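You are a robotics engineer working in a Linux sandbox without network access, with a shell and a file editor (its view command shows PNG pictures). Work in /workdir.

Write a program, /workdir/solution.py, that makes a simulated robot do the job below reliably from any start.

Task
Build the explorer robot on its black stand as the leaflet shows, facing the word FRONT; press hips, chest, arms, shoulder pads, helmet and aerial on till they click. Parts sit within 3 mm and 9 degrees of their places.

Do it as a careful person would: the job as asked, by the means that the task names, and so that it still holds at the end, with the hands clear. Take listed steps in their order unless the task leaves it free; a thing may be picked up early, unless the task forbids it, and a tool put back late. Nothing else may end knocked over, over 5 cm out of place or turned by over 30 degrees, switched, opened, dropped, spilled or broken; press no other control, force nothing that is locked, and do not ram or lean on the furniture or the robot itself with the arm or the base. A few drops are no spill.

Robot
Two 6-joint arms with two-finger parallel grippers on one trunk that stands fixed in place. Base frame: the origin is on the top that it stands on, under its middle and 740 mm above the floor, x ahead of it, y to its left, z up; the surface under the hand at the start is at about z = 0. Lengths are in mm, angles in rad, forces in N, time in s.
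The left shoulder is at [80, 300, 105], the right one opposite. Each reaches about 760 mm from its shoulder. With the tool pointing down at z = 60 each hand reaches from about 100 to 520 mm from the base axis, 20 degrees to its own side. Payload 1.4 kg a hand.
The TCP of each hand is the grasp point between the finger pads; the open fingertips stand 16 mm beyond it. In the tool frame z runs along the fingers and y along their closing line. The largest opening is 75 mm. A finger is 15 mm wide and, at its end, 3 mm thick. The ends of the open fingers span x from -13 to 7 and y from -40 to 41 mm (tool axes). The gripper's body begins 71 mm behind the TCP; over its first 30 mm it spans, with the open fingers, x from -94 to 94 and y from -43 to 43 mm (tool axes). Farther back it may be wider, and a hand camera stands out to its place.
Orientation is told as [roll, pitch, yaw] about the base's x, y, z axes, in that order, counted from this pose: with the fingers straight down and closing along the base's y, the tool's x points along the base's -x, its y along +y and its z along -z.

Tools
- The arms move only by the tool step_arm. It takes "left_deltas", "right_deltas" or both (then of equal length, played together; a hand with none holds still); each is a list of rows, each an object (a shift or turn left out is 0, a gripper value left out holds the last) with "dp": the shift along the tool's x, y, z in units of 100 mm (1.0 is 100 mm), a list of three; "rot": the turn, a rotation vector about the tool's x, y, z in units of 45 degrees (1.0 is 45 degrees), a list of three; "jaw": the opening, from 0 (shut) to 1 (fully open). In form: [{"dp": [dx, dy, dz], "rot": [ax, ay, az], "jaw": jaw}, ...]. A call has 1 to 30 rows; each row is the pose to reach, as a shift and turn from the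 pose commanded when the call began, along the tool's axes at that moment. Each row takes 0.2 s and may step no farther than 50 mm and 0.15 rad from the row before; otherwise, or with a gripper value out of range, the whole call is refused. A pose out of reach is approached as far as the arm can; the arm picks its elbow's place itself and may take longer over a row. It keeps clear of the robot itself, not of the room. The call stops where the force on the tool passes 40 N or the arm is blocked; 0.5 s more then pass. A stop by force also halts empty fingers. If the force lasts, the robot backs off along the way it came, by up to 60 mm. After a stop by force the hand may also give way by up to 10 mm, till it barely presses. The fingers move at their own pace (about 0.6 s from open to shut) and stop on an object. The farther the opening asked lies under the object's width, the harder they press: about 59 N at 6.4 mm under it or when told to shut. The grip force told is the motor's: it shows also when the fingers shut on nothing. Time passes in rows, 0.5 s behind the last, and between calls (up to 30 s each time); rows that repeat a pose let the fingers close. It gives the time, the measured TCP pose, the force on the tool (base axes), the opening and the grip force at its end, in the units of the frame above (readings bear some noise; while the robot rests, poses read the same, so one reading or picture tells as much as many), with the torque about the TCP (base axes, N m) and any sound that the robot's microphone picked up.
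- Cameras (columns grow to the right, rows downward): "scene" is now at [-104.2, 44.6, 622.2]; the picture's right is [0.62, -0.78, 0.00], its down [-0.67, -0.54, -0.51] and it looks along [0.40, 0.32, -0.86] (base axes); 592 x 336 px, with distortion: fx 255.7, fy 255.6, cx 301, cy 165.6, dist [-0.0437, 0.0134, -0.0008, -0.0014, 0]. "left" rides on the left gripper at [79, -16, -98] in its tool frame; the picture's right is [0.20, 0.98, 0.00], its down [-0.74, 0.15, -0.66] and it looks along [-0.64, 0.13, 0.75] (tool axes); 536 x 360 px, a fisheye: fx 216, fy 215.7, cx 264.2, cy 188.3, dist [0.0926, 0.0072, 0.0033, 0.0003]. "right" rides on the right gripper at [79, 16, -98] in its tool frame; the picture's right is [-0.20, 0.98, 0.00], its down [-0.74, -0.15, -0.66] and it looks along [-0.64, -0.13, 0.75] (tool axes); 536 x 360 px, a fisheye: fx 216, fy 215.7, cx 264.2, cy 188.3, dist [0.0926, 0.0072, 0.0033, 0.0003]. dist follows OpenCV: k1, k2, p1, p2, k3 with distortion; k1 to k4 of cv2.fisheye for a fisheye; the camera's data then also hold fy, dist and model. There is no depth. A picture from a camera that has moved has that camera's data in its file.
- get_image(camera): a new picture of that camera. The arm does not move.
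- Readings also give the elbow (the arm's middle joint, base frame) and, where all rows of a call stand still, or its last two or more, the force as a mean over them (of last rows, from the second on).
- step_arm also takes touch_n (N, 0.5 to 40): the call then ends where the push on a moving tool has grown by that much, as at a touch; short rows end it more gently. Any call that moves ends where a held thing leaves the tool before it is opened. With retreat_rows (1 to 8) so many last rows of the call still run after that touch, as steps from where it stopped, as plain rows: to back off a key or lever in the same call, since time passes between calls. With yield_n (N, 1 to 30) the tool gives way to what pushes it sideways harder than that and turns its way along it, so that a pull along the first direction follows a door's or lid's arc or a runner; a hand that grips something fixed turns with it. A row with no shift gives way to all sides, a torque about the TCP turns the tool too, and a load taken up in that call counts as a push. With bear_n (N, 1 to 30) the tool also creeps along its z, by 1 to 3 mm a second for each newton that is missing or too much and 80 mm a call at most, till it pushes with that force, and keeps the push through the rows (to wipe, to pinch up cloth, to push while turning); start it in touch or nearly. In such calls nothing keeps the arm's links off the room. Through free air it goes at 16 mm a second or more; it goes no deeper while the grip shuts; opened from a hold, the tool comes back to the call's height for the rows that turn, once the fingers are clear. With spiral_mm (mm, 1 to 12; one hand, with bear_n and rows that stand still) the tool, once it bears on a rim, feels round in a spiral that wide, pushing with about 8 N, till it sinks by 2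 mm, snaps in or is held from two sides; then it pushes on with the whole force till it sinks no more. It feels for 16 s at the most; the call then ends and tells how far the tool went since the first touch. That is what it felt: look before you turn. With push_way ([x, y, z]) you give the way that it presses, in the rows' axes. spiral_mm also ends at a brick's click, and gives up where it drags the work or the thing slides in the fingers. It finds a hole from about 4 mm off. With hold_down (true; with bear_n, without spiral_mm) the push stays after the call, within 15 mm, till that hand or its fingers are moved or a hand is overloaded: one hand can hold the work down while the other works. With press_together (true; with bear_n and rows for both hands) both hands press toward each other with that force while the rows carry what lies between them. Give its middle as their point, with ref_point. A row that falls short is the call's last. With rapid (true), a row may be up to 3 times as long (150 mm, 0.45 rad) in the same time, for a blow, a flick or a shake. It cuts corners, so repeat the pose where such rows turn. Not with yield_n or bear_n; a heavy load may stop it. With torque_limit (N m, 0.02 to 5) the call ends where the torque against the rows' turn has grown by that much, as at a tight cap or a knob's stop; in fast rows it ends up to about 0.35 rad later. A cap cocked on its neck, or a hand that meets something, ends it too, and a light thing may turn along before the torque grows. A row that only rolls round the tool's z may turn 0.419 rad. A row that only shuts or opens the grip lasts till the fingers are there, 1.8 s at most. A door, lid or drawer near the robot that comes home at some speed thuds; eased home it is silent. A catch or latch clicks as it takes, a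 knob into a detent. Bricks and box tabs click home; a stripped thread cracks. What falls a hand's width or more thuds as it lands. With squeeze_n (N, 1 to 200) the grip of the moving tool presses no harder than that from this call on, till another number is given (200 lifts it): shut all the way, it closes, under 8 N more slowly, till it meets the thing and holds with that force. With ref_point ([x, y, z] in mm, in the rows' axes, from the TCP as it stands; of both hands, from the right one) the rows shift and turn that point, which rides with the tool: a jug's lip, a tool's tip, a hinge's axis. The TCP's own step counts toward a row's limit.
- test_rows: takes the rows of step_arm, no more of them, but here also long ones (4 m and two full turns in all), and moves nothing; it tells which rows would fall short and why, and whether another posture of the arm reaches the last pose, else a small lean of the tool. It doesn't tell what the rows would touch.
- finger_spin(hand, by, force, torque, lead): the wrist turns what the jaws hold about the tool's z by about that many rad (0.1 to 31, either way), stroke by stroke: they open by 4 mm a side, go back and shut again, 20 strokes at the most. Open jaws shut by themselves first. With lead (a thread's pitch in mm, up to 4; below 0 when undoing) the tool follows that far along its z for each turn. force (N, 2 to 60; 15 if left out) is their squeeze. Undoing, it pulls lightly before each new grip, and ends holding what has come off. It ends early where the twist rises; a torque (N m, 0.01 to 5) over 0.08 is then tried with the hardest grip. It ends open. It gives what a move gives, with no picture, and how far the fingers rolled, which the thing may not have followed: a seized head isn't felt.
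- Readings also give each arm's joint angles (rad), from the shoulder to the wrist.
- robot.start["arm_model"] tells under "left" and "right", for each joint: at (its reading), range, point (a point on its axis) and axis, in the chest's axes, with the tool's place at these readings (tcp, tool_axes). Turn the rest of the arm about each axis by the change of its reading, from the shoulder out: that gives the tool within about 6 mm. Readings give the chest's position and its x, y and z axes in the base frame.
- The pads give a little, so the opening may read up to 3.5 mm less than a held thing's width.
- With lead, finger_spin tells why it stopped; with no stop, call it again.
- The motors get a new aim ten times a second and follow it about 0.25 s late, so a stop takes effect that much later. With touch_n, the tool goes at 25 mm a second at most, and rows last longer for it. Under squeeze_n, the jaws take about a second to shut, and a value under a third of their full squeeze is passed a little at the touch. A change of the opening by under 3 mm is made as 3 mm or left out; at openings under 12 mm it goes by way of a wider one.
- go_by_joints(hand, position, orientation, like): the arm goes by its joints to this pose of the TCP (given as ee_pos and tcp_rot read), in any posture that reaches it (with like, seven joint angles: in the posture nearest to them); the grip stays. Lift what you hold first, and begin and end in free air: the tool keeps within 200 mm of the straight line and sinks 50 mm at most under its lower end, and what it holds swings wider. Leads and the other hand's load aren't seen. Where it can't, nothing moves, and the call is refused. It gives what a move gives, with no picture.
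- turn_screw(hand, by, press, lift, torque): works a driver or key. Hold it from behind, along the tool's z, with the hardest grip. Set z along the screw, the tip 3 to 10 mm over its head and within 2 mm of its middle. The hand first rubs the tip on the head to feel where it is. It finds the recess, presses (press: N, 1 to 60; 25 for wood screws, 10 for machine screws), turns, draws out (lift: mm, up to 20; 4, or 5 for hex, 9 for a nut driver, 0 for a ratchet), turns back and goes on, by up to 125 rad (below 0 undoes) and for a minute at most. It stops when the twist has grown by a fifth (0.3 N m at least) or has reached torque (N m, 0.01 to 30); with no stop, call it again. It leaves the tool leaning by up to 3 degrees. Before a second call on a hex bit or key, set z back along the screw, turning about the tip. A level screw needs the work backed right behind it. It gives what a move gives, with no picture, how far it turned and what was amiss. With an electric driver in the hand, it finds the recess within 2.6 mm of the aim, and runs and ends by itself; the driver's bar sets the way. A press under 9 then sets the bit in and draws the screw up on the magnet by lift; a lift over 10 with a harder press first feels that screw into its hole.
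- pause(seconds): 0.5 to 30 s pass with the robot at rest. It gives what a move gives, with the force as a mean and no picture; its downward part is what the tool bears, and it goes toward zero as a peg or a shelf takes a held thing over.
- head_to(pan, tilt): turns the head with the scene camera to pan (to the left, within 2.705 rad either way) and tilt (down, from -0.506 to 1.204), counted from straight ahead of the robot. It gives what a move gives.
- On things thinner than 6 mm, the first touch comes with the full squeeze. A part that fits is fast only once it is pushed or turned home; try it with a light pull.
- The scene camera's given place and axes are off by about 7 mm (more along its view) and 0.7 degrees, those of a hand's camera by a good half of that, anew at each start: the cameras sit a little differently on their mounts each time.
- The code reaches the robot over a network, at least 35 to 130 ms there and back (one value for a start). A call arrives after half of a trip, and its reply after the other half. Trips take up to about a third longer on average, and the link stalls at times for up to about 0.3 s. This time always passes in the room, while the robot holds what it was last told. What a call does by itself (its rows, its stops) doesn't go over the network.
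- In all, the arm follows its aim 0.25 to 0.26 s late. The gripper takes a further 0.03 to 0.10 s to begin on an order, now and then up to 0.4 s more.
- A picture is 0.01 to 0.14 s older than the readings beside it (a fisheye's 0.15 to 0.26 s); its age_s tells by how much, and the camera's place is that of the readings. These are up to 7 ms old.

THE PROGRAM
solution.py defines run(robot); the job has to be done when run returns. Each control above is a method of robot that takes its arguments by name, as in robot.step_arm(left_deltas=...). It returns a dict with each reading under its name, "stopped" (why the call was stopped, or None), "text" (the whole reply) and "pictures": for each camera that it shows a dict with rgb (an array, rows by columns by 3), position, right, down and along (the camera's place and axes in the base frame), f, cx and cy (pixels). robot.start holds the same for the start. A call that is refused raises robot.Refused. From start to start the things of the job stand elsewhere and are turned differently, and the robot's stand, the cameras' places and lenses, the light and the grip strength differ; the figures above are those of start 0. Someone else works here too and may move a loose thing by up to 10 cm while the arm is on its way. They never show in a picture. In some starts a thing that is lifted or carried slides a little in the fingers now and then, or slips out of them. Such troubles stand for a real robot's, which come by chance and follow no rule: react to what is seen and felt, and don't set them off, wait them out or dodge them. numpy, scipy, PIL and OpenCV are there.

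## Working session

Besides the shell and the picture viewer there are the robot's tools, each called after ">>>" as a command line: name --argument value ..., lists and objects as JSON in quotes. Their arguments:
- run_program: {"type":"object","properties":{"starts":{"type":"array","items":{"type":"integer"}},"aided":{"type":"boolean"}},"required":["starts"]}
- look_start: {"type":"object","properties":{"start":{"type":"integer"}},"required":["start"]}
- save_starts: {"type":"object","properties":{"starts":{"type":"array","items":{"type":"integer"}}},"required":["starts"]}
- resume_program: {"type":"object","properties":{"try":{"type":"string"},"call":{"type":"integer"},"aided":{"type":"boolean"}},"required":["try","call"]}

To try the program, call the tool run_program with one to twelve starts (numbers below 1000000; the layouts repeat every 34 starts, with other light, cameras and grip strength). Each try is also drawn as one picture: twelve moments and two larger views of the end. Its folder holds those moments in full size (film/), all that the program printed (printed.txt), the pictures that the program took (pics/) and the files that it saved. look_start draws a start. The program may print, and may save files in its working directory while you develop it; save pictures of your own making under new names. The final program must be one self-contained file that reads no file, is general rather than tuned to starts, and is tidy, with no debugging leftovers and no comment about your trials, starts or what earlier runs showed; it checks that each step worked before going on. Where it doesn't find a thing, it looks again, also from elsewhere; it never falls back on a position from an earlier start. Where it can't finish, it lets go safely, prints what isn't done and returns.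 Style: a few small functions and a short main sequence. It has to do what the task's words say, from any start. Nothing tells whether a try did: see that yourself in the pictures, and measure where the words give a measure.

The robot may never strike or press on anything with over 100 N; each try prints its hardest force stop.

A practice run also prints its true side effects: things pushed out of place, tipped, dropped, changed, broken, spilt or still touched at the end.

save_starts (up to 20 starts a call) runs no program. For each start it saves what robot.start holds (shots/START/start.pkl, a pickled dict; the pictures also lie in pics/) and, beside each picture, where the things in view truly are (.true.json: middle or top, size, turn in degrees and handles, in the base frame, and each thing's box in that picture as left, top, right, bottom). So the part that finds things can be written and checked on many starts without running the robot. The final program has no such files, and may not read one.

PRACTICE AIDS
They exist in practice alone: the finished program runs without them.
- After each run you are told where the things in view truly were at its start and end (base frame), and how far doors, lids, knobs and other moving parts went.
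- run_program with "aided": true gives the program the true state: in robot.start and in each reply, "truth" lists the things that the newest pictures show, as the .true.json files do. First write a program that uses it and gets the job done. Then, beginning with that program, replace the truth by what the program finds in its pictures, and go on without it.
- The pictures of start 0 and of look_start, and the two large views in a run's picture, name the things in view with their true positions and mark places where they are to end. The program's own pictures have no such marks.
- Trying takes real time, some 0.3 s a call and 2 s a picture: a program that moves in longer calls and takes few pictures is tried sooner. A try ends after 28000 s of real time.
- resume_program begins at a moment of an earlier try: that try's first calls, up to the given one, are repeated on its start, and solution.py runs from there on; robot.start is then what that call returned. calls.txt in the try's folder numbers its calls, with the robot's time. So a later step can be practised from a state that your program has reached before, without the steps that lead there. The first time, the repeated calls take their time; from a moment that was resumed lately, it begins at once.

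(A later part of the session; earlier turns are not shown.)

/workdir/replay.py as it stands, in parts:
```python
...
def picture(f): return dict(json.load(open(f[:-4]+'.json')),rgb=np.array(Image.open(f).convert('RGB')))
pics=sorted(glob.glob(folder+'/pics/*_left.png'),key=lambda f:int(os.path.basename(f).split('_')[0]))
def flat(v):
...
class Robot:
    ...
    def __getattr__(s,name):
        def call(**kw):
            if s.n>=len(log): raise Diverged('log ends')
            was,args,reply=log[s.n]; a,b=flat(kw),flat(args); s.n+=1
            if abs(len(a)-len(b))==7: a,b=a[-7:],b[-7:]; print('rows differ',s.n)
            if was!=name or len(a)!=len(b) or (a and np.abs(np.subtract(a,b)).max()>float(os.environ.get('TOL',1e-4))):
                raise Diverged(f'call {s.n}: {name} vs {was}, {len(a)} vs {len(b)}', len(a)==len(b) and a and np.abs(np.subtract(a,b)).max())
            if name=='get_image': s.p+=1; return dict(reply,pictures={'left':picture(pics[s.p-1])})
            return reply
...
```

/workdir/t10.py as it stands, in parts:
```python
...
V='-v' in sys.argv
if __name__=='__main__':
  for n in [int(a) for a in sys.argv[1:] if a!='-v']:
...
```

>>> run_program --starts '[493925,191532,764640,607446,210926,931399]'

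```text
start 493925: the program ran to its end; ended at 1231 s after 584 calls; force stops 0; side effects: none; picture: runs/067_start493925/film.png
truly, at the start (base frame, mm): purple boot middle [471.0, 452.0, 8.0], turned -105.0 degrees; white shin middle [383.0, 373.0, 22.0], turned -144.0 degrees; grey thigh middle [580.0, 282.0, 18.0], turned -145.0 degrees; purple boot middle [263.0, 329.0, 8.0], turned -122.0 degrees; white shin middle [348.0, 307.0, 22.0], turned -152.0 degrees; grey thigh middle [378.0, 67.0, 18.0], turned -136.0 degrees; black waist middle [529.0, 302.0, 8.0], turned -140.0 degrees; blue air tank middle [228.0, 108.0, 23.0], turned -162.0 degrees; blue air tank middle [271.0, 27.0, 23.0], turned -109.0 degrees; grey backpack middle [334.0, 153.0, 11.0], turned -129.0 degrees; flag middle [236.0, -78.0, 47.0], turned -135.0 degrees; yellow lantern middle [202.0, -21.0, 33.0], turned -135.0 degrees; white hip block middle [554.0, 487.0, 25.0], turned -156.0 degrees; purple chest middle [639.0, 363.0, 29.0], turned -137.0 degrees; white arm middle [488.0, 551.0, 38.0], turned -169.0 degrees; white arm middle [155.0, 90.0, 38.0], turned -156.0 degrees
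truly, at the end (base frame, mm): purple boot middle [441.0, 268.0, 24.0], turned -135.0 degrees; white shin middle [415.0, 234.0, 54.0], turned -135.0 degrees; grey thigh middle [416.0, 233.0, 94.0], turned 135.0 degrees; purple boot middle [411.0, 238.0, 24.0], turned -135.0 degrees; white shin middle [445.0, 264.0, 54.0], turned -135.0 degrees; grey thigh middle [446.0, 262.0, 94.0], turned -135.0 degrees; black waist middle [431.0, 248.0, 140.0], turned -135.0 degrees; blue air tank middle [440.0, 212.0, 190.0], turned 169.0 degrees; flag middle [429.0, 308.0, 164.0], turned -136.0 degrees; yellow lantern middle [359.0, 238.0, 149.0], turned -82.0 degrees; white hip block middle [430.0, 249.0, 137.0], turned -135.0 degrees; purple chest middle [439.0, 239.0, 178.0], turned -136.0 degrees; white arm middle [451.0, 297.0, 154.0], turned -134.0 degrees; white arm middle [381.0, 228.0, 154.0], turned -135.0 degrees; orange shoulder pad middle [459.0, 275.0, 200.0], turned -136.0 degrees; orange shoulder pad middle [404.0, 220.0, 200.0], turned -137.0 degrees
the explorer robot is built

start 191532: the program ran to its end; ended at 1304 s after 616 calls; force stops 0; side effects: none; picture: runs/067_start191532/film.png
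truly, at the start (base frame, mm): purple boot middle [463.0, 385.0, 8.0], turned -104.0 degrees; white shin middle [558.0, 214.0, 22.0], turned -97.0 degrees; grey thigh middle [545.0, 279.0, 18.0], turned -134.0 degrees; purple boot middle [226.0, 237.0, 8.0], turned -130.0 degrees; white shin middle [361.0, 167.0, 22.0], turned -129.0 degrees; grey thigh middle [408.0, 135.0, 18.0], turned -137.0 degrees; black waist middle [519.0, 322.0, 8.0], turned -152.0 degrees; blue air tank middle [387.0, 39.0, 23.0], turned -118.0 degrees; blue air tank middle [323.0, 84.0, 23.0], turned -155.0 degrees; grey backpack middle [248.0, 100.0, 11.0], turned -148.0 degrees; flag middle [236.0, -78.0, 47.0], turned -135.0 degrees; yellow lantern middle [202.0, -21.0, 33.0], turned -135.0 degrees; white hip block middle [377.0, 434.0, 25.0], turned -153.0 degrees; purple chest middle [632.0, 370.0, 29.0], turned -119.0 degrees; white arm middle [613.0, 484.0, 38.0], turned -145.0 degrees; white arm middle [102.0, 107.0, 38.0], turned -140.0 degrees
truly, at the end (base frame, mm): purple boot middle [441.0, 268.0, 24.0], turned -135.0 degrees; white shin middle [416.0, 234.0, 54.0], turned -135.0 degrees; grey thigh middle [416.0, 233.0, 94.0], turned -134.0 degrees; purple boot middle [411.0, 238.0, 24.0], turned -134.0 degrees; white shin middle [445.0, 263.0, 54.0], turned -134.0 degrees; grey thigh middle [446.0, 262.0, 94.0], turned -135.0 degrees; black waist middle [432.0, 248.0, 140.0], turned -135.0 degrees; blue air tank middle [440.0, 211.0, 190.0], turned -108.0 degrees; flag middle [431.0, 309.0, 164.0], turned -136.0 degrees; yellow lantern middle [359.0, 238.0, 149.0], turned -81.0 degrees; white hip block middle [430.0, 249.0, 137.0], turned -135.0 degrees; purple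 chest middle [439.0, 239.0, 178.0], turned -136.0 degrees; white arm middle [452.0, 297.0, 154.0], turned -136.0 degrees; white arm middle [381.0, 228.0, 154.0], turned -135.0 degrees; orange shoulder pad middle [403.0, 221.0, 200.0], turned 45.0 degrees; orange shoulder pad middle [460.0, 275.0, 200.0], turned 42.0 degrees
the explorer robot is built

start 764640: the program ran to its end; ended at 1560 s after 708 calls; force stops 0; side effects: none; picture: runs/067_start764640/film.png
truly, at the start (base frame, mm): purple boot middle [353.0, 357.0, 8.0], turned -134.0 degrees; white shin middle [409.0, 382.0, 22.0], turned -139.0 degrees; grey thigh middle [552.0, 200.0, 18.0], turned -171.0 degrees; purple boot middle [309.0, 134.0, 8.0], turned -140.0 degrees; white shin middle [302.0, 287.0, 22.0], turned -166.0 degrees; grey thigh middle [433.0, 69.0, 18.0], turned -105.0 degrees; black waist middle [538.0, 421.0, 8.0], turned -178.0 degrees; blue air tank middle [339.0, 73.0, 23.0], turned -173.0 degrees; blue air tank middle [387.0, 18.0, 23.0], turned -115.0 degrees; grey backpack middle [245.0, 108.0, 11.0], turned -148.0 degrees; flag middle [236.0, -78.0, 47.0], turned -135.0 degrees; yellow lantern middle [202.0, -21.0, 33.0], turned -135.0 degrees; white hip block middle [368.0, 488.0, 25.0], turned -142.0 degrees; purple chest middle [656.0, 365.0, 29.0], turned -108.0 degrees; white arm middle [481.0, 533.0, 38.0], turned -133.0 degrees; white arm middle [122.0, 105.0, 38.0], turned -152.0 degrees
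truly, at the end (base frame, mm): purple boot middle [411.0, 238.0, 24.0], turned -137.0 degrees; white shin middle [445.0, 263.0, 54.0], turned -136.0 degrees; grey thigh middle [416.0, 233.0, 94.0], turned 135.0 degrees; purple boot middle [441.0, 268.0, 24.0], turned -135.0 degrees; white shin middle [416.0, 234.0, 54.0], turned -137.0 degrees; grey thigh middle [446.0, 262.0, 94.0], turned -135.0 degrees; black waist middle [431.0, 248.0, 140.0], turned -135.0 degrees; blue air tank middle [441.0, 211.0, 190.0], turned -91.0 degrees; grey backpack middle [454.0, 225.0, 172.0], turned -133.0 degrees; flag middle [431.0, 309.0, 164.0], turned -135.0 degrees; yellow lantern middle [359.0, 239.0, 149.0], turned -78.0 degrees; white hip block middle [430.0, 249.0, 137.0], turned -135.0 degrees; purple chest middle [439.0, 239.0, 178.0], turned -136.0 degrees; white arm middle [452.0, 297.0, 154.0], turned -136.0 degrees; white arm middle [381.0, 228.0, 154.0], turned -135.0 degrees; orange shoulder pad middle [459.0, 275.0, 200.0], turned -136.0 degrees
step 2: stopped in row 8 (left hand): the held thing left the tool; the commanded pose is now the measured one
step 14: stopped in row 14 (left hand): the held thing left the tool; the commanded pose is now the measured one
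the explorer robot is built

start 607446: the program ran to its end; ended at 1574 s after 721 calls; force stops 0; side effects: none; picture: runs/067_start607446/film.png
truly, at the start (base frame, mm): purple boot middle [365.0, 445.0, 8.0], turned -113.0 degrees; white shin middle [377.0, 349.0, 22.0], turned -105.0 degrees; grey thigh middle [526.0, 301.0, 18.0], turned -154.0 degrees; purple boot middle [234.0, 302.0, 8.0], turned -146.0 degrees; white shin middle [325.0, 159.0, 22.0], turned -158.0 degrees; grey thigh middle [357.0, 84.0, 18.0], turned -154.0 degrees; black waist middle [533.0, 381.0, 8.0], turned -163.0 degrees; blue air tank middle [308.0, 47.0, 23.0], turned -150.0 degrees; blue air tank middle [296.0, 5.0, 23.0], turned -98.0 degrees; grey backpack middle [246.0, 71.0, 11.0], turned -136.0 degrees; flag middle [236.0, -78.0, 47.0], turned -135.0 degrees; yellow lantern middle [202.0, -21.0, 33.0], turned -135.0 degrees; white hip block middle [504.0, 495.0, 25.0], turned -108.0 degrees; purple chest middle [643.0, 371.0, 29.0], turned -141.0 degrees; white arm middle [549.0, 584.0, 38.0], turned -129.0 degrees; white arm middle [148.0, 234.0, 38.0], turned -119.0 degrees
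truly, at the end (base frame, mm): purple boot middle [441.0, 268.0, 24.0], turned -136.0 degrees; white shin middle [445.0, 263.0, 54.0], turned -138.0 degrees; grey thigh middle [416.0, 233.0, 94.0], turned -136.0 degrees; purple boot middle [411.0, 238.0, 24.0], turned -136.0 degrees; white shin middle [415.0, 234.0, 54.0], turned -135.0 degrees; grey thigh middle [446.0, 262.0, 94.0], turned -137.0 degrees; black waist middle [432.0, 248.0, 140.0], turned -135.0 degrees; blue air tank middle [440.0, 211.0, 190.0], turned -81.0 degrees; flag middle [431.0, 308.0, 164.0], turned -136.0 degrees; yellow lantern middle [359.0, 239.0, 149.0], turned 32.0 degrees; white hip block middle [430.0, 249.0, 137.0], turned -135.0 degrees; purple chest middle [439.0, 239.0, 178.0], turned -136.0 degrees; white arm middle [452.0, 297.0, 154.0], turned -136.0 degrees; white arm middle [381.0, 229.0, 154.0], turned -136.0 degrees; orange shoulder pad middle [403.0, 221.0, 200.0], turned -136.0 degrees; orange shoulder pad middle [460.0, 274.0, 200.0], turned 44.0 degrees
step 13: a pose was out of reach
step 13: stopped in row 17 (left hand): the held thing left the tool; the commanded pose is now the measured one
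step 19: stopped in row 28 (left hand): the held thing left the tool; the commanded pose is now the measured one
the explorer robot is built

start 210926: the program ran to its end; ended at 2721 s after 1169 calls; force stops 0; side effects: none; picture: runs/067_start210926/film.png
truly, at the start (base frame, mm): purple boot middle [490.0, 429.0, 8.0], turned -103.0 degrees; white shin middle [384.0, 364.0, 22.0], turned -150.0 degrees; grey thigh middle [572.0, 293.0, 18.0], turned -120.0 degrees; purple boot middle [230.0, 261.0, 8.0], turned -104.0 degrees; white shin middle [338.0, 311.0, 22.0], turned -154.0 degrees; grey thigh middle [320.0, 121.0, 18.0], turned -109.0 degrees; black waist middle [561.0, 400.0, 8.0], turned -164.0 degrees; blue air tank middle [351.0, 58.0, 23.0], turned -143.0 degrees; blue air tank middle [320.0, -56.0, 23.0], turned -118.0 degrees; grey backpack middle [233.0, 105.0, 11.0], turned -163.0 degrees; flag middle [236.0, -78.0, 47.0], turned -135.0 degrees; yellow lantern middle [202.0, -21.0, 33.0], turned -135.0 degrees; white hip block middle [355.0, 482.0, 25.0], turned -136.0 degrees; purple chest middle [669.0, 373.0, 29.0], turned -136.0 degrees; white arm middle [565.0, 590.0, 38.0], turned -111.0 degrees; white arm middle [107.0, 81.0, 38.0], turned -107.0 degrees
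truly, at the end (base frame, mm): flag middle [236.0, -78.0, 47.0], turned -135.0 degrees; yellow lantern middle [202.0, -21.0, 33.0], turned -135.0 degrees; white hip block middle [430.0, 250.0, 138.0], turned -133.0 degrees; purple chest middle [439.0, 241.0, 178.0], turned -135.0 degrees; white arm middle [451.0, 299.0, 154.0], turned -136.0 degrees; orange aerial middle [403.0, 797.0, 8.0], turned 172.0 degrees; figure stand middle [428.0, 251.0, 62.0], turned -134.0 degrees; leaflet middle [550.0, 62.0, 133.0], turned -136.0 degrees
step 13: stopped in row 6 (left hand): the held thing left the tool; the commanded pose is now the measured one
step 17: stopped in row 19 (left hand): the held thing left the tool; the commanded pose is now the measured one
step 17: no free way
step 17: no free way
step 17: there is no free place to look from
step 17: the helmet is not where it was
step 17: the helmet does not find its place
step 18: stopped in row 20 (left hand): the held thing left the tool; the commanded pose is now the measured one
step 18: no aerial is to be seen
step 18: no aerial is to be seen
step 18: no aerial is to be seen
step 18: no aerial is to be seen
step 18: no aerial is to be seen
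step 18: no aerial is to be seen
step 18: no aerial is to be seen
step 18: no aerial is to be seen
step 18: no aerial is to be seen
not mounted: aerial, lantern, flag

start 931399: the program ran to its end; ended at 1275 s after 596 calls; force stops 0; side effects: none; picture: runs/067_start931399/film.png
truly, at the start (base frame, mm): purple boot middle [315.0, 414.0, 8.0], turned -123.0 degrees; white shin middle [501.0, 350.0, 22.0], turned -133.0 degrees; grey thigh middle [584.0, 315.0, 18.0], turned -144.0 degrees; purple boot middle [328.0, 298.0, 8.0], turned -127.0 degrees; white shin middle [313.0, 153.0, 22.0], turned -172.0 degrees; grey thigh middle [436.0, 143.0, 18.0], turned -149.0 degrees; black waist middle [416.0, 439.0, 8.0], turned -177.0 degrees; blue air tank middle [392.0, 72.0, 23.0], turned -145.0 degrees; blue air tank middle [330.0, -13.0, 23.0], turned -157.0 degrees; grey backpack middle [269.0, 72.0, 11.0], turned -126.0 degrees; flag middle [236.0, -78.0, 47.0], turned -135.0 degrees; yellow lantern middle [202.0, -21.0, 33.0], turned -135.0 degrees; white hip block middle [571.0, 490.0, 25.0], turned -127.0 degrees; purple chest middle [646.0, 375.0, 29.0], turned -131.0 degrees; white arm middle [482.0, 573.0, 38.0], turned -111.0 degrees; white arm middle [77.0, 161.0, 38.0], turned -126.0 degrees
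truly, at the end (base frame, mm): purple boot middle [411.0, 238.0, 24.0], turned -136.0 degrees; white shin middle [445.0, 263.0, 54.0], turned -135.0 degrees; grey thigh middle [446.0, 262.0, 94.0], turned 135.0 degrees; purple boot middle [441.0, 268.0, 24.0], turned -135.0 degrees; white shin middle [416.0, 234.0, 54.0], turned -135.0 degrees; grey thigh middle [416.0, 233.0, 94.0], turned -135.0 degrees; black waist middle [431.0, 247.0, 140.0], turned -135.0 degrees; blue air tank middle [465.0, 238.0, 190.0], turned -151.0 degrees; blue air tank middle [441.0, 211.0, 190.0], turned -147.0 degrees; grey backpack middle [454.0, 225.0, 172.0], turned -132.0 degrees; flag middle [430.0, 308.0, 164.0], turned -136.0 degrees; yellow lantern middle [359.0, 237.0, 149.0], turned -88.0 degrees; white hip block middle [430.0, 249.0, 137.0], turned -135.0 degrees; purple chest middle [440.0, 239.0, 178.0], turned -135.0 degrees; white arm middle [452.0, 298.0, 154.0], turned -135.0 degrees; white arm middle [381.0, 227.0, 154.0], turned -134.0 degrees
the explorer robot is built
```

View /workdir/runs/067_start210926/film.png

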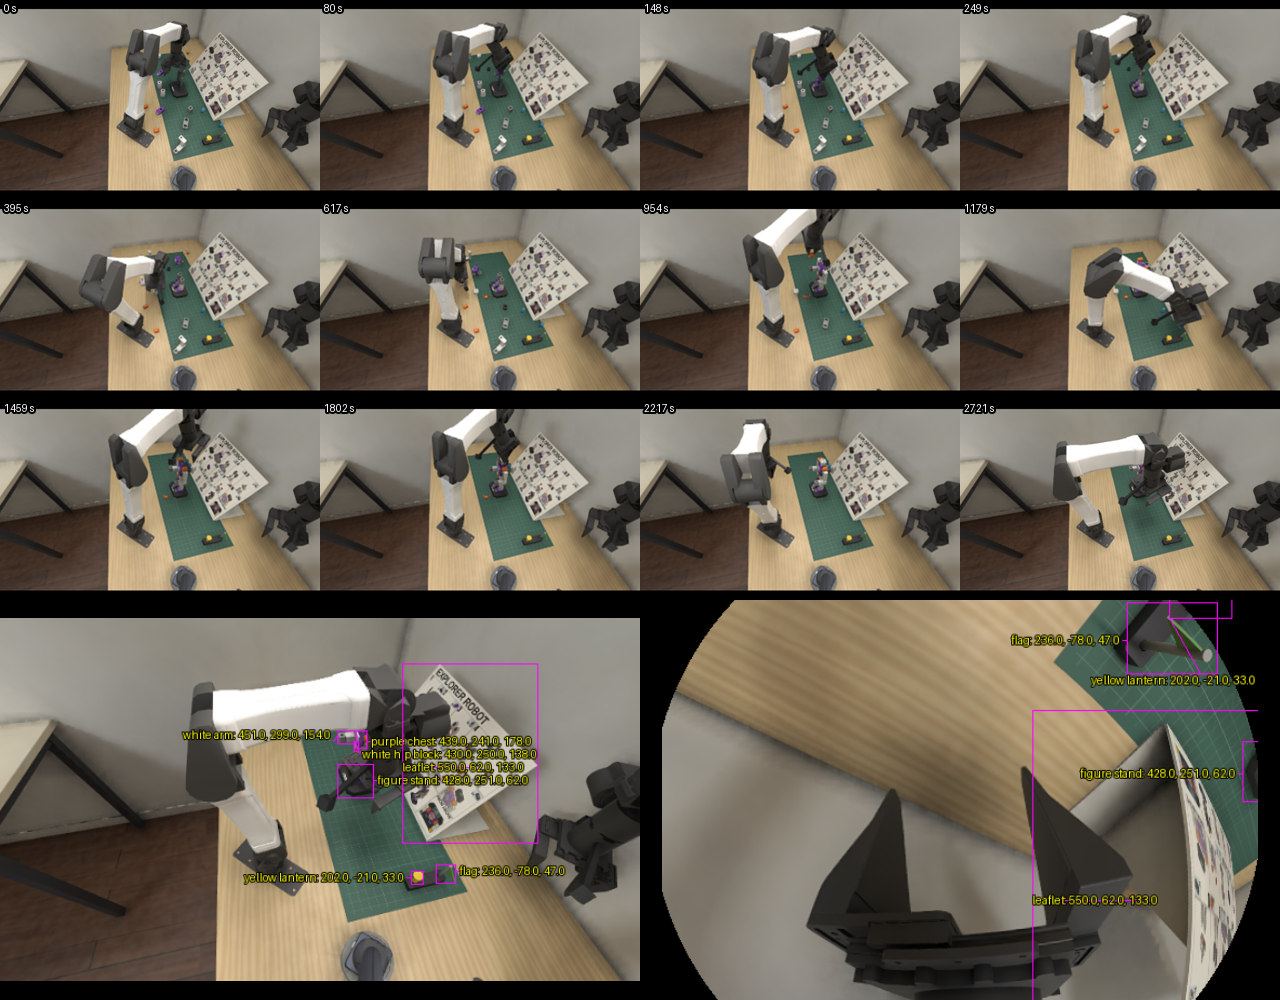

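```bash
cd /workdir && ls runs/067_start210926 runs/067_start210926/film; ls runs/067_start210926/pics | wc -l; awk '{t=$2; if (t-p>14) printf "%s:%ds:%s ", $1, t-p, $4; p=t}' runs/067_start210926/calls.txt; echo; grep -n go_by runs/067_start210926/calls.txt
```

```text
runs/067_start210926:
calls.txt
film
film.png
pics
printed.txt
solution.py

runs/067_start210926/film:
00_0s.png
01_80s.png
02_148s.png
03_249s.png
04_395s.png
05_617s.png
06_954s.png
07_1179s.png
08_1459s.png
09_1802s.png
10_2217s.png
11_2721s.png
838
27:35s:step_arm 154:14s:step_arm 463:24s:step_arm 501:18s:step_arm 620:33s:step_arm 649:33s:step_arm 675:18s:step_arm 704:23s:step_arm 766:22s:step_arm 881:18s:step_arm 944:14s:step_arm 1057:17s:step_arm 1085:14s:step_arm 1142:17s:step_arm 1168:17s:step_arm 
1:1 0.8 s go_by_joints
472:472 1014.3 s go_by_joints
590:590 1274.5 s go_by_joints
915:915 2097.2 s go_by_joints
```

```bash
cd /workdir && cat mont.py | head -20; cat > pv.py <<'E'
"""pv.py FOLDER call... : the pictures taken at or after these calls"""
import sys,glob,os,cv2,json,numpy as np
f='/workdir/runs/'+sys.argv[1]
calls=[int(l.split()[0]) for l in open(f+'/calls.txt') if 'get_image' in l]
pics=sorted(glob.glob(f+'/pics/*_left.png'),key=lambda p:int(os.path.basename(p).split('_')[0]))[1:]
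def at(c): k=int(np.searchsorted(calls,c)); return calls[k],pics[k]
if __name__=='__main__':
    want=[]
    for a in sys.argv[2:]:
        want+=[c for c in calls if int(a.split('-')[0])<=c<=int(a.split('-')[1])] if '-' in a else [int(a)]
    ims=[]
    for c in want:
        c,p=at(c); im=cv2.imread(p); cv2.putText(im,str(c),(5,20),0,.7,(0,255,255),2); ims.append(cv2.resize(im,None,fx=.75,fy=.75,interpolation=cv2.INTER_AREA) if len(want)>9 else im)
    n=4 if len(ims)>9 else 3
    while len(ims)%n: ims.append(ims[0]*0)
    cv2.imwrite('/workdir/v/a.png',np.vstack([np.hstack(ims[i:i+n]) for i in range(0,len(ims),n)]))
E
python3 pv.py 067_start210926 912-944
```

```text
import cv2, numpy as np, glob, sys
def mont(ims,cols,out='v/a.png'):
    h=max(i.shape[0] for i in ims); w=max(i.shape[1] for i in ims)
    ims=[np.pad(i,((0,h-i.shape[0]),(0,w-i.shape[1]),(0,0))) for i in ims]
    while len(ims)%cols: ims.append(ims[0]*0)
    cv2.imwrite(out,np.vstack([np.hstack(ims[i:i+cols]) for i in range(0,len(ims),cols)]))
def up(im,k): return cv2.resize(im,None,fx=k,fy=k,interpolation=cv2.INTER_CUBIC)
```

View /workdir/v/a.png

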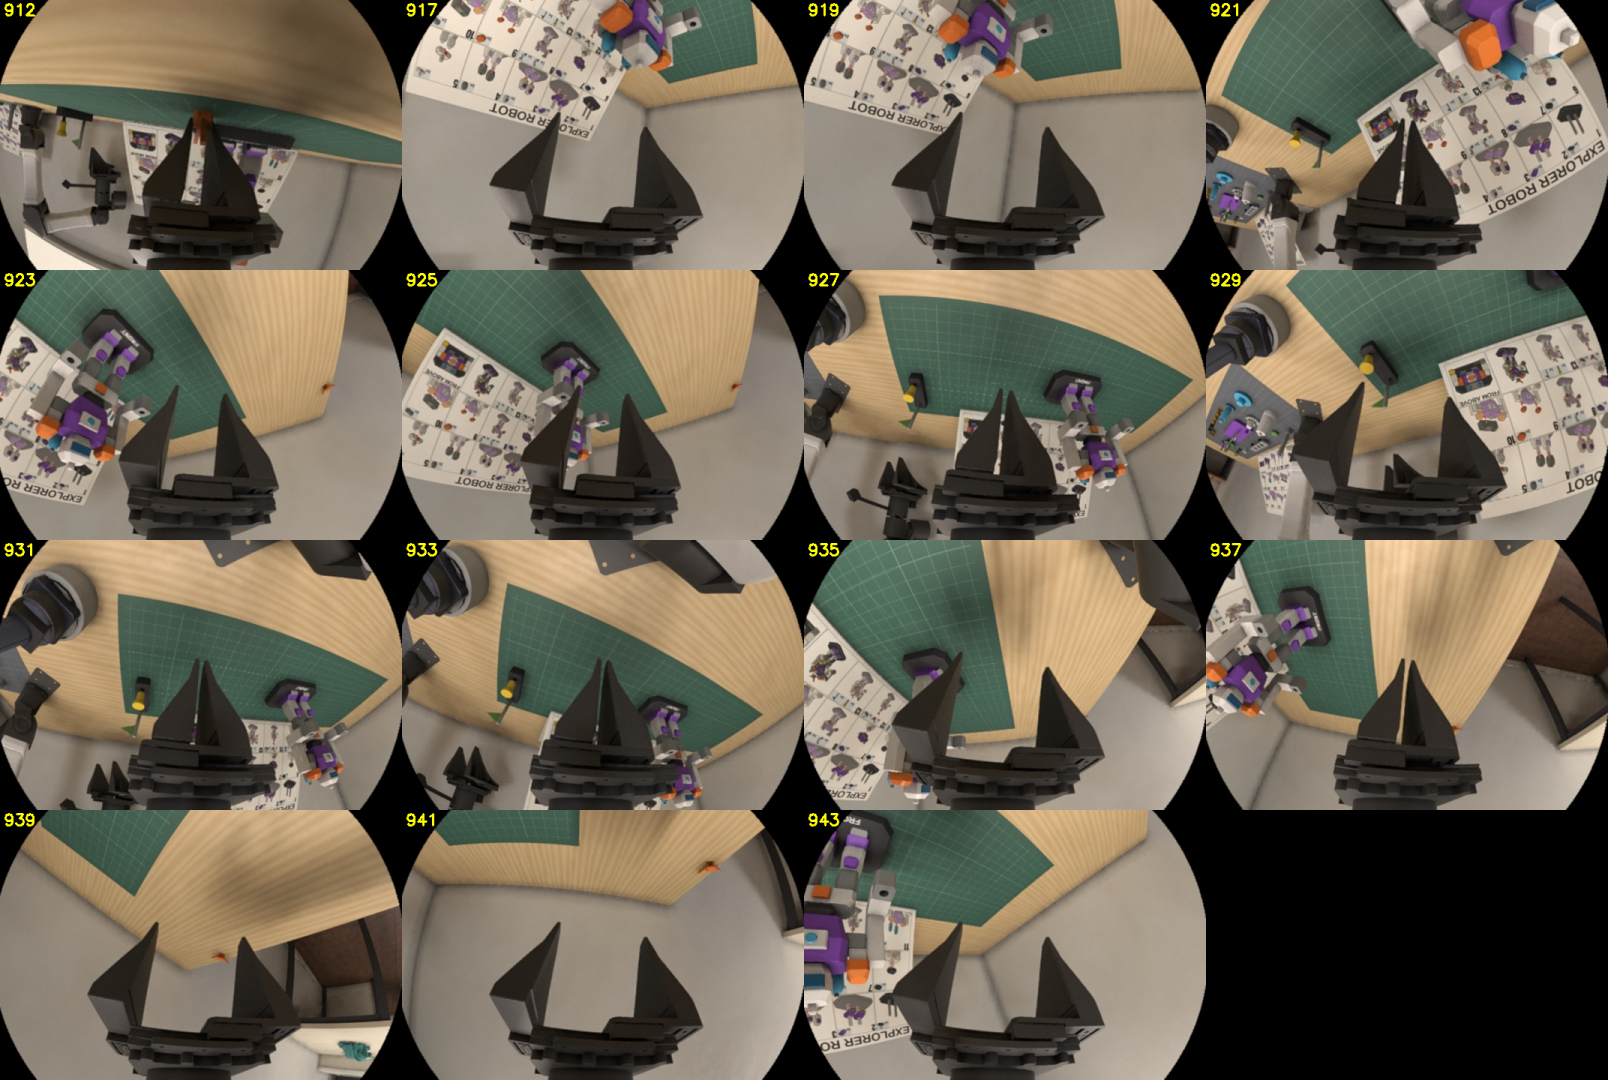

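```bash
cd /workdir && wc -l *.py | tail -40 && cat scene.py
```

```text
     8 t72.py
    11 t73.py
     7 t74.py
     4 t75.py
    10 t76.py
    19 t77.py
    16 t78.py
     9 t79.py
    14 t8.py
    12 t80.py
    17 t81.py
    24 t82.py
    13 t83.py
    10 t84.py
    13 t85.py
     8 t86.py
    13 t87.py
    19 t88.py
    22 t9.py
    12 t90.py
    12 t91.py
    14 t92.py
    11 t93.py
    11 t94.py
    17 t95.py
     9 t96.py
    42 t97.py
     8 t98.py
    24 t99.py
    66 tidy1.py
   251 tidy2.py
   303 tidy3.py
   344 tidy4.py
   260 tidy5.py
    27 top.py
    15 util.py
    17 why.py
    22 zoom.py
     6 zoom2.py
 10284 total
from parts import *

# ---------------------------------------------------------------- finding things in pictures

def pixels_over(pic, shape, T, most=np.inf):
    """The pixels that a shape covers, thinned out to about most: place, distance, face, and the area of each."""
    corners = pic.project(apply(T, shape.dots))
    low, high = np.maximum(corners.min(0), 0), np.minimum(corners.max(0), np.array(pic.rgb.shape[1::-1]) - 1)
    step = max(1, np.sqrt(np.maximum(high - low, 0).prod() / most))
    uv = np.stack(np.meshgrid(*[np.arange(np.ceil(a), b, step) for a, b in zip(low, high)]), -1).reshape(-1, 2)
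    reach, face = shape.cast(T, pic.pose[:3, 3], pic.rays(uv) @ pic.pose[:3, :3].T)
    hit = reach < np.inf
    return uv[hit], reach[hit], face[hit], step ** 2

class View:
    """A picture with, for each pixel, how far off a known thing is and how well it or the table explains the tint."""

    def __init__(self, pic, known):
        self.pic, self.explained = pic, bareness(pic.tints)
        y, x = np.indices(self.explained.shape)
        rim = np.hypot(x - pic.centre[0], y - pic.centre[1]) > 1.2 * pic.focal[0]
        self.depth = np.where(rim, 0, 1e4).astype(np.float32)
        self.depth[[0, -1]] = self.depth[:, [0, -1]] = 0
        for shape, T in [*pic.blockers, *known]:
            self.cover(shape, T)

    def cover(self, shape, T):
        uv, reach, face, _ = pixels_over(self.pic, shape, T)
        x, y = uv.astype(int).T
        front = reach < self.depth[y, x]
        x, y, face = x[front], y[front], face[front]
        self.explained[y, x] = likeness(self.pic.tints[y, x], shape.paint[face], shape.planes[face, :3] @ T[2, :3])
        depth = np.full_like(self.depth, 1e4)
        depth[y, x] = reach[front]
        self.depth = np.minimum(self.depth, cv2.erode(depth, np.ones((5, 5), np.uint8)))

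    def index(self, uv):
        return tuple(np.clip(np.rint(uv[..., k]).astype(int), 0, self.depth.shape[1 - k] - 1) for k in (1, 0))

    def sees(self, points):
        """Whether nothing known hides the points, and their pixels."""
        at = self.index(self.pic.project(points))
        return self.depth[at] > np.linalg.norm(points - self.pic.pose[:3, 3], axis=-1), at

    def gain(self, shape, T, shifts=np.zeros((1, 3)), most=300):
        """For each shift of a shape: how many pixels it explains that nothing else does, and how many of it show."""
        uv, reach, face, area = pixels_over(self.pic, shape, T, most)
        middle = apply(T, shape.middle)
        at = self.index(uv + (self.pic.project(middle + shifts) - self.pic.project(middle))[:, None])
        shown = (self.depth[at] > reach) * area
        like = likeness(self.pic.tints[at], shape.paint[face], shape.planes[face, :3] @ T[2, :3])
        return np.array([(shown * (like - self.explained[at])).sum(1), shown.sum(1)])

def slid(shape, T, views, span, steps=6, most=300):
    """The level shift of T, within span, that explains the views best: gain and pose."""
    shifts = np.array([(x, y, 0) for x, y in itertools.product(range(-steps, steps + 1), repeat=2)]) * span / steps
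    gain = sum(view.gain(shape, T, shifts, most)[0] for view in views)
    return gain.max(), pose(p=shifts[gain.argmax()]) @ T

def match(kinds, place, views, known, span, fallen):
    """The thing of one of these kinds that best explains the views about a place, and how well it agrees with them."""
    rough = []
    for kind in kinds:
        for rest, _ in kind.rests if fallen else [(np.eye(4), 1)]:
            foot = apply(rest, kind.shape.dots)
            centred = pose(p=-foot[foot[:, 2] < 10].mean(0) * [1, 1, 0]) @ rest
            tries = [slid(kind.shape, pose(rz(yaw), place * [1, 1, 0]) @ centred, views[:4], span, 5, 200)
                     for yaw in kind.yaws(rest, 18)]
            rough += [(gain, T, kind) for k, (gain, T) in enumerate(tries)
                      if gain >= max(tries[k - 1][0], tries[k + 1 - len(tries)][0])]
    rough.sort(key=lambda option: -option[0])
    likely = [Thing(kind, T) for gain, T, kind in rough if gain > .7 * rough[0][0] > 0]
    likely = [t for t in likely if t.upright][:3 if fallen else 5] + [t for t in likely if not t.upright][:5]
    if not likely:
        return None, 0
    thing = max(likely, key=lambda t: settle(t, views, known, span / 4)[0] * (1.15 if t.upright else 1))
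    return thing, settle_any_way(thing, views, known, 3)

def settle_any_way(thing, views, known, span):
    """Like settle, but also tries the quarter turns that look different. Gives how well the best agrees."""
    count = 4 // min(thing.kind.turns, 4) if thing.upright else 1
    twins = [Thing(thing.kind, thing.pose @ pose(rz(k * np.pi / 2))) for k in range(count)]
    fits = np.array([settle(twin, views, known, span) for twin in twins])
    best = (fits[:, 0] * np.r_[1.02, np.ones(count - 1)]).argmax()
    thing.pose = twins[best].pose
    return fits[best, 1]

def settle(thing, views, known, span):
    """Fits a thing that stands about where it is thought to. Gives its gain, and how well pixels and edges agree."""
    shape, pics = thing.shape, [view.pic for view in views]
    tries = [slid(shape, spun(thing.pose, angle, thing.middle), views, span, 4) for angle in (-.14, 0, .14)]
    T = max(tries, key=itemgetter(0))[1]
    others = in_the_way(known, shape, T, pics)
    T = search(shape, T, pics, LEVEL, (4, 4, .2), others, steps=4)
    thing.pose, share, _ = refine(shape, T, pics, thing.freedom, others)
    gain, area = sum(view.gain(shape, thing.pose, most=1500)[:, 0] for view in views)
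    return gain * (share + .3), gain / (area + 1) * share

def face(flag, views, span):
    """Turns a flag about its rod, by up to span degrees, to where the views show its cloth."""
    turned = lambda angle: flag.pose @ pose(rz(np.radians(angle)))
    gain = lambda angle: sum(view.gain(CLOTH, turned(angle))[0, 0] for view in views) - abs(angle) / 6
    flag.pose = turned(max(range(-span, span + 1, 4), key=gain))

def in_the_way(known, shape, T, pics):
    """Those of the known shapes that may hide this one in the pictures."""
    way = np.vstack([np.linspace(pic.pose[:3, 3], apply(T, shape.middle), 20) for pic in pics])
    return [(other, U) for other, U in known if other is not BODY and other.gap(U, way).min() < shape.radius]

class Scene:
    """Finds things in a set of pictures, one after the other, at the spots where no picture shows the table."""
    CELL = 3.0

    def __init__(self, pics, known):
        self.known = list(known)
        self.views = [View(pic, known) for pic in pics]
        x, y = np.meshgrid(np.arange(0, 860, self.CELL), np.arange(-210, 960, self.CELL))
        self.cells = np.dstack([x, y, np.full_like(x, 6)])

    def add(self, thing):
        self.known.append((thing.shape, thing.pose))
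        for view in self.views:
            view.cover(thing.shape, thing.pose)
        return thing

    def unexplained(self):
        """For each cell, how sure the pictures are that something unknown stands there."""
        sights = [(view, *view.sees(self.cells)) for view in self.views]
        filled = np.min([np.where(shown, 1 - view.explained[at], 1) for view, shown, at in sights], 0)
        return filled * (sum(shown for _, shown, _ in sights) > (len(sights) > 3))

    def off_table(self):
        """The cells in and near the wide unexplained patches that run out of the map."""
        wide = cv2.morphologyEx(np.uint8(self.unexplained() > .55), cv2.MORPH_OPEN, np.ones((7, 7), np.uint8))
        patch = cv2.connectedComponents(wide)[1]
        outer = np.setdiff1d(np.r_[patch[0], patch[-1], patch[:, -1]], [0])
        return cv2.dilate(np.uint8(np.isin(patch, outer)), np.ones((9, 9), np.uint8)) > 0

    def spots(self, size, count):
        """The middles of unexplained patches of about this size, the clearest first."""
        known, untried = None, (np.linalg.norm(self.cells[..., :2] - BASE[:2], axis=-1) < 790) & ~self.off_table()
        for _ in range(count):
            if known != len(self.known):
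                known, filled = len(self.known), self.unexplained()
                inner, outer = (cv2.GaussianBlur(filled, (0, 0), blur / self.CELL) for blur in (size / 5, size + 25))
                clear = inner - 1.5 * outer
            if (clear * untried).max() < .15:
                return
            place = self.cells.reshape(-1, 3)[(clear * untried).argmax()]
            yield place
            if known == len(self.known):
                untried &= np.linalg.norm(self.cells - place, axis=-1) > 25

    def views_of(self, place):
        """The few views that show a place best."""
        around = place + np.array([[0, 0, 0], [12, 0, 10], [-12, 0, 10], [0, 12, 10], [0, -12, 10]])
        worth = [v.sees(around)[0].mean() ** 2 / np.linalg.norm(v.pic.pose[:3, 3] - place) for v in self.views]
        return [self.views[k] for k in np.argsort(worth)[:-7:-1] if worth[k] > 0]

    def confirms(self, thing, things):
        """Whether the thing still stands about where it did; its pose is measured anew."""
        twin, views = Thing(thing.kind, thing.pose), self.views_of(thing.middle)
        others = [(t.shape, t.pose) for t in things if t is not thing]
        quality = settle(twin, views, others, 5)[1] if views else 1
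        if DEBUG: print('    confirm', thing.kind.name, round(quality, 3))
        if quality > .07:
            thing.pose = twin.pose
        return quality > .07

    def find(self, kinds, size=22, tries=60, fallen=False):
        """Finds one thing for each kind in the list, if it can. A poor match counts only for want of a better."""
        missing, found, doubtful = list(kinds), [], []
        for place in self.spots(size, tries if kinds else 0):
            views = self.views_of(place)
            tints = np.vstack([view.pic.tints[view.sees(place + [[0, 0, 0], [0, 0, 8]])[1]] for view in views])[:, None]
            likely = [kind for kind in dict.fromkeys(missing) if likeness(tints, kind.paints).max(1).mean() > .2]
            thing, quality = match(likely, place, views, self.known, size, fallen)
            if DEBUG: print('   ', place[:2], len(views), len(likely), thing and thing.kind.name, round(quality, 3))
            if quality > (.17 if fallen else .09):
                missing.remove(thing.kind)
                found.append(self.add(thing))
            elif quality > .05:
                doubtful.append((quality * min(len(views), 4), thing, views))
            if not missing:
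                return found
        for _, thing, views in sorted(doubtful, key=lambda option: -option[0]):
            well_seen = len(views) > min(2, len(self.views) - 1)
            if thing.kind in missing and well_seen and settle(thing, views, self.known, 4)[1] > .065:
                missing.remove(thing.kind)
                found.append(self.add(thing))
        return found

    def find_among(self, kind, poses):
        """Looks for a thing that can only have about one of these poses; a flag may face any way."""
        poses = [T @ pose(rz(yaw)) for T in poses for yaw in np.radians(range(0, 360, 15) if kind is FLAG else [0])]
        views = self.views_of(np.mean([apply(T, kind.shape.middle) for T in poses], 0))
        if not views:
            return []
        thing = Thing(kind, max(poses, key=lambda T: slid(kind.shape, T, views, 2, 1, 600)[0]))
        quality = settle(thing, views, self.known, 1)[1]
        if DEBUG: print('   ', kind.name, round(quality, 3))
        return [self.add(thing)] if quality > .06 else []

    def find_leaflet(self, stand):
        """The leaflet stands behind the stand: its foot is the straight edge of a wide unexplained patch."""
        filled = self.unexplained().astype(np.float32)
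        inside = [(x, -84, 0) for x in range(-200, 201, 20)]
        outside = [(x, -108, 0) for x in range(-220, 221, 20)]
        outside += [(x, y, 0) for x in (-228, 228) for y in (-92, -86)] * 2
        shifts = np.array([(x, y, 0) for x in range(-200, 201, 6) for y in range(140, 380, 5)])
        best = []
        for turn_by in np.radians(range(-24, 25, 2)):
            at = lambda points: apply(stand.pose, shifts[:, None] + np.array(points) @ rz(turn_by).T)[..., :2]
            level = lambda points: sample(filled, (at(points) - self.cells[0, 0, :2]) / self.CELL).mean(1)
            score = level(inside) - level(outside)
            best.append((score.max(), turn_by, tuple(shifts[score.argmax()])))
        score, turn_by, shift = max(best)
        pics, T = [view.pic for view in self.views], stand.pose @ pose(rz(turn_by), shift)
        others = [(stand.shape, stand.pose)]
        for span in (24, 8):
            axes = LEVEL @ np.kron(np.eye(2), T[:3, :3].T)
            T = search(LEAFLET.shape, T, pics, axes, (span, span / 2, span / 600), others)
        T = refine(LEAFLET.shape, T, pics, STANDING, others)[0]
        return [self.add(Thing(LEAFLET, T))] if score > .5 else []
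DEBUG = False
```

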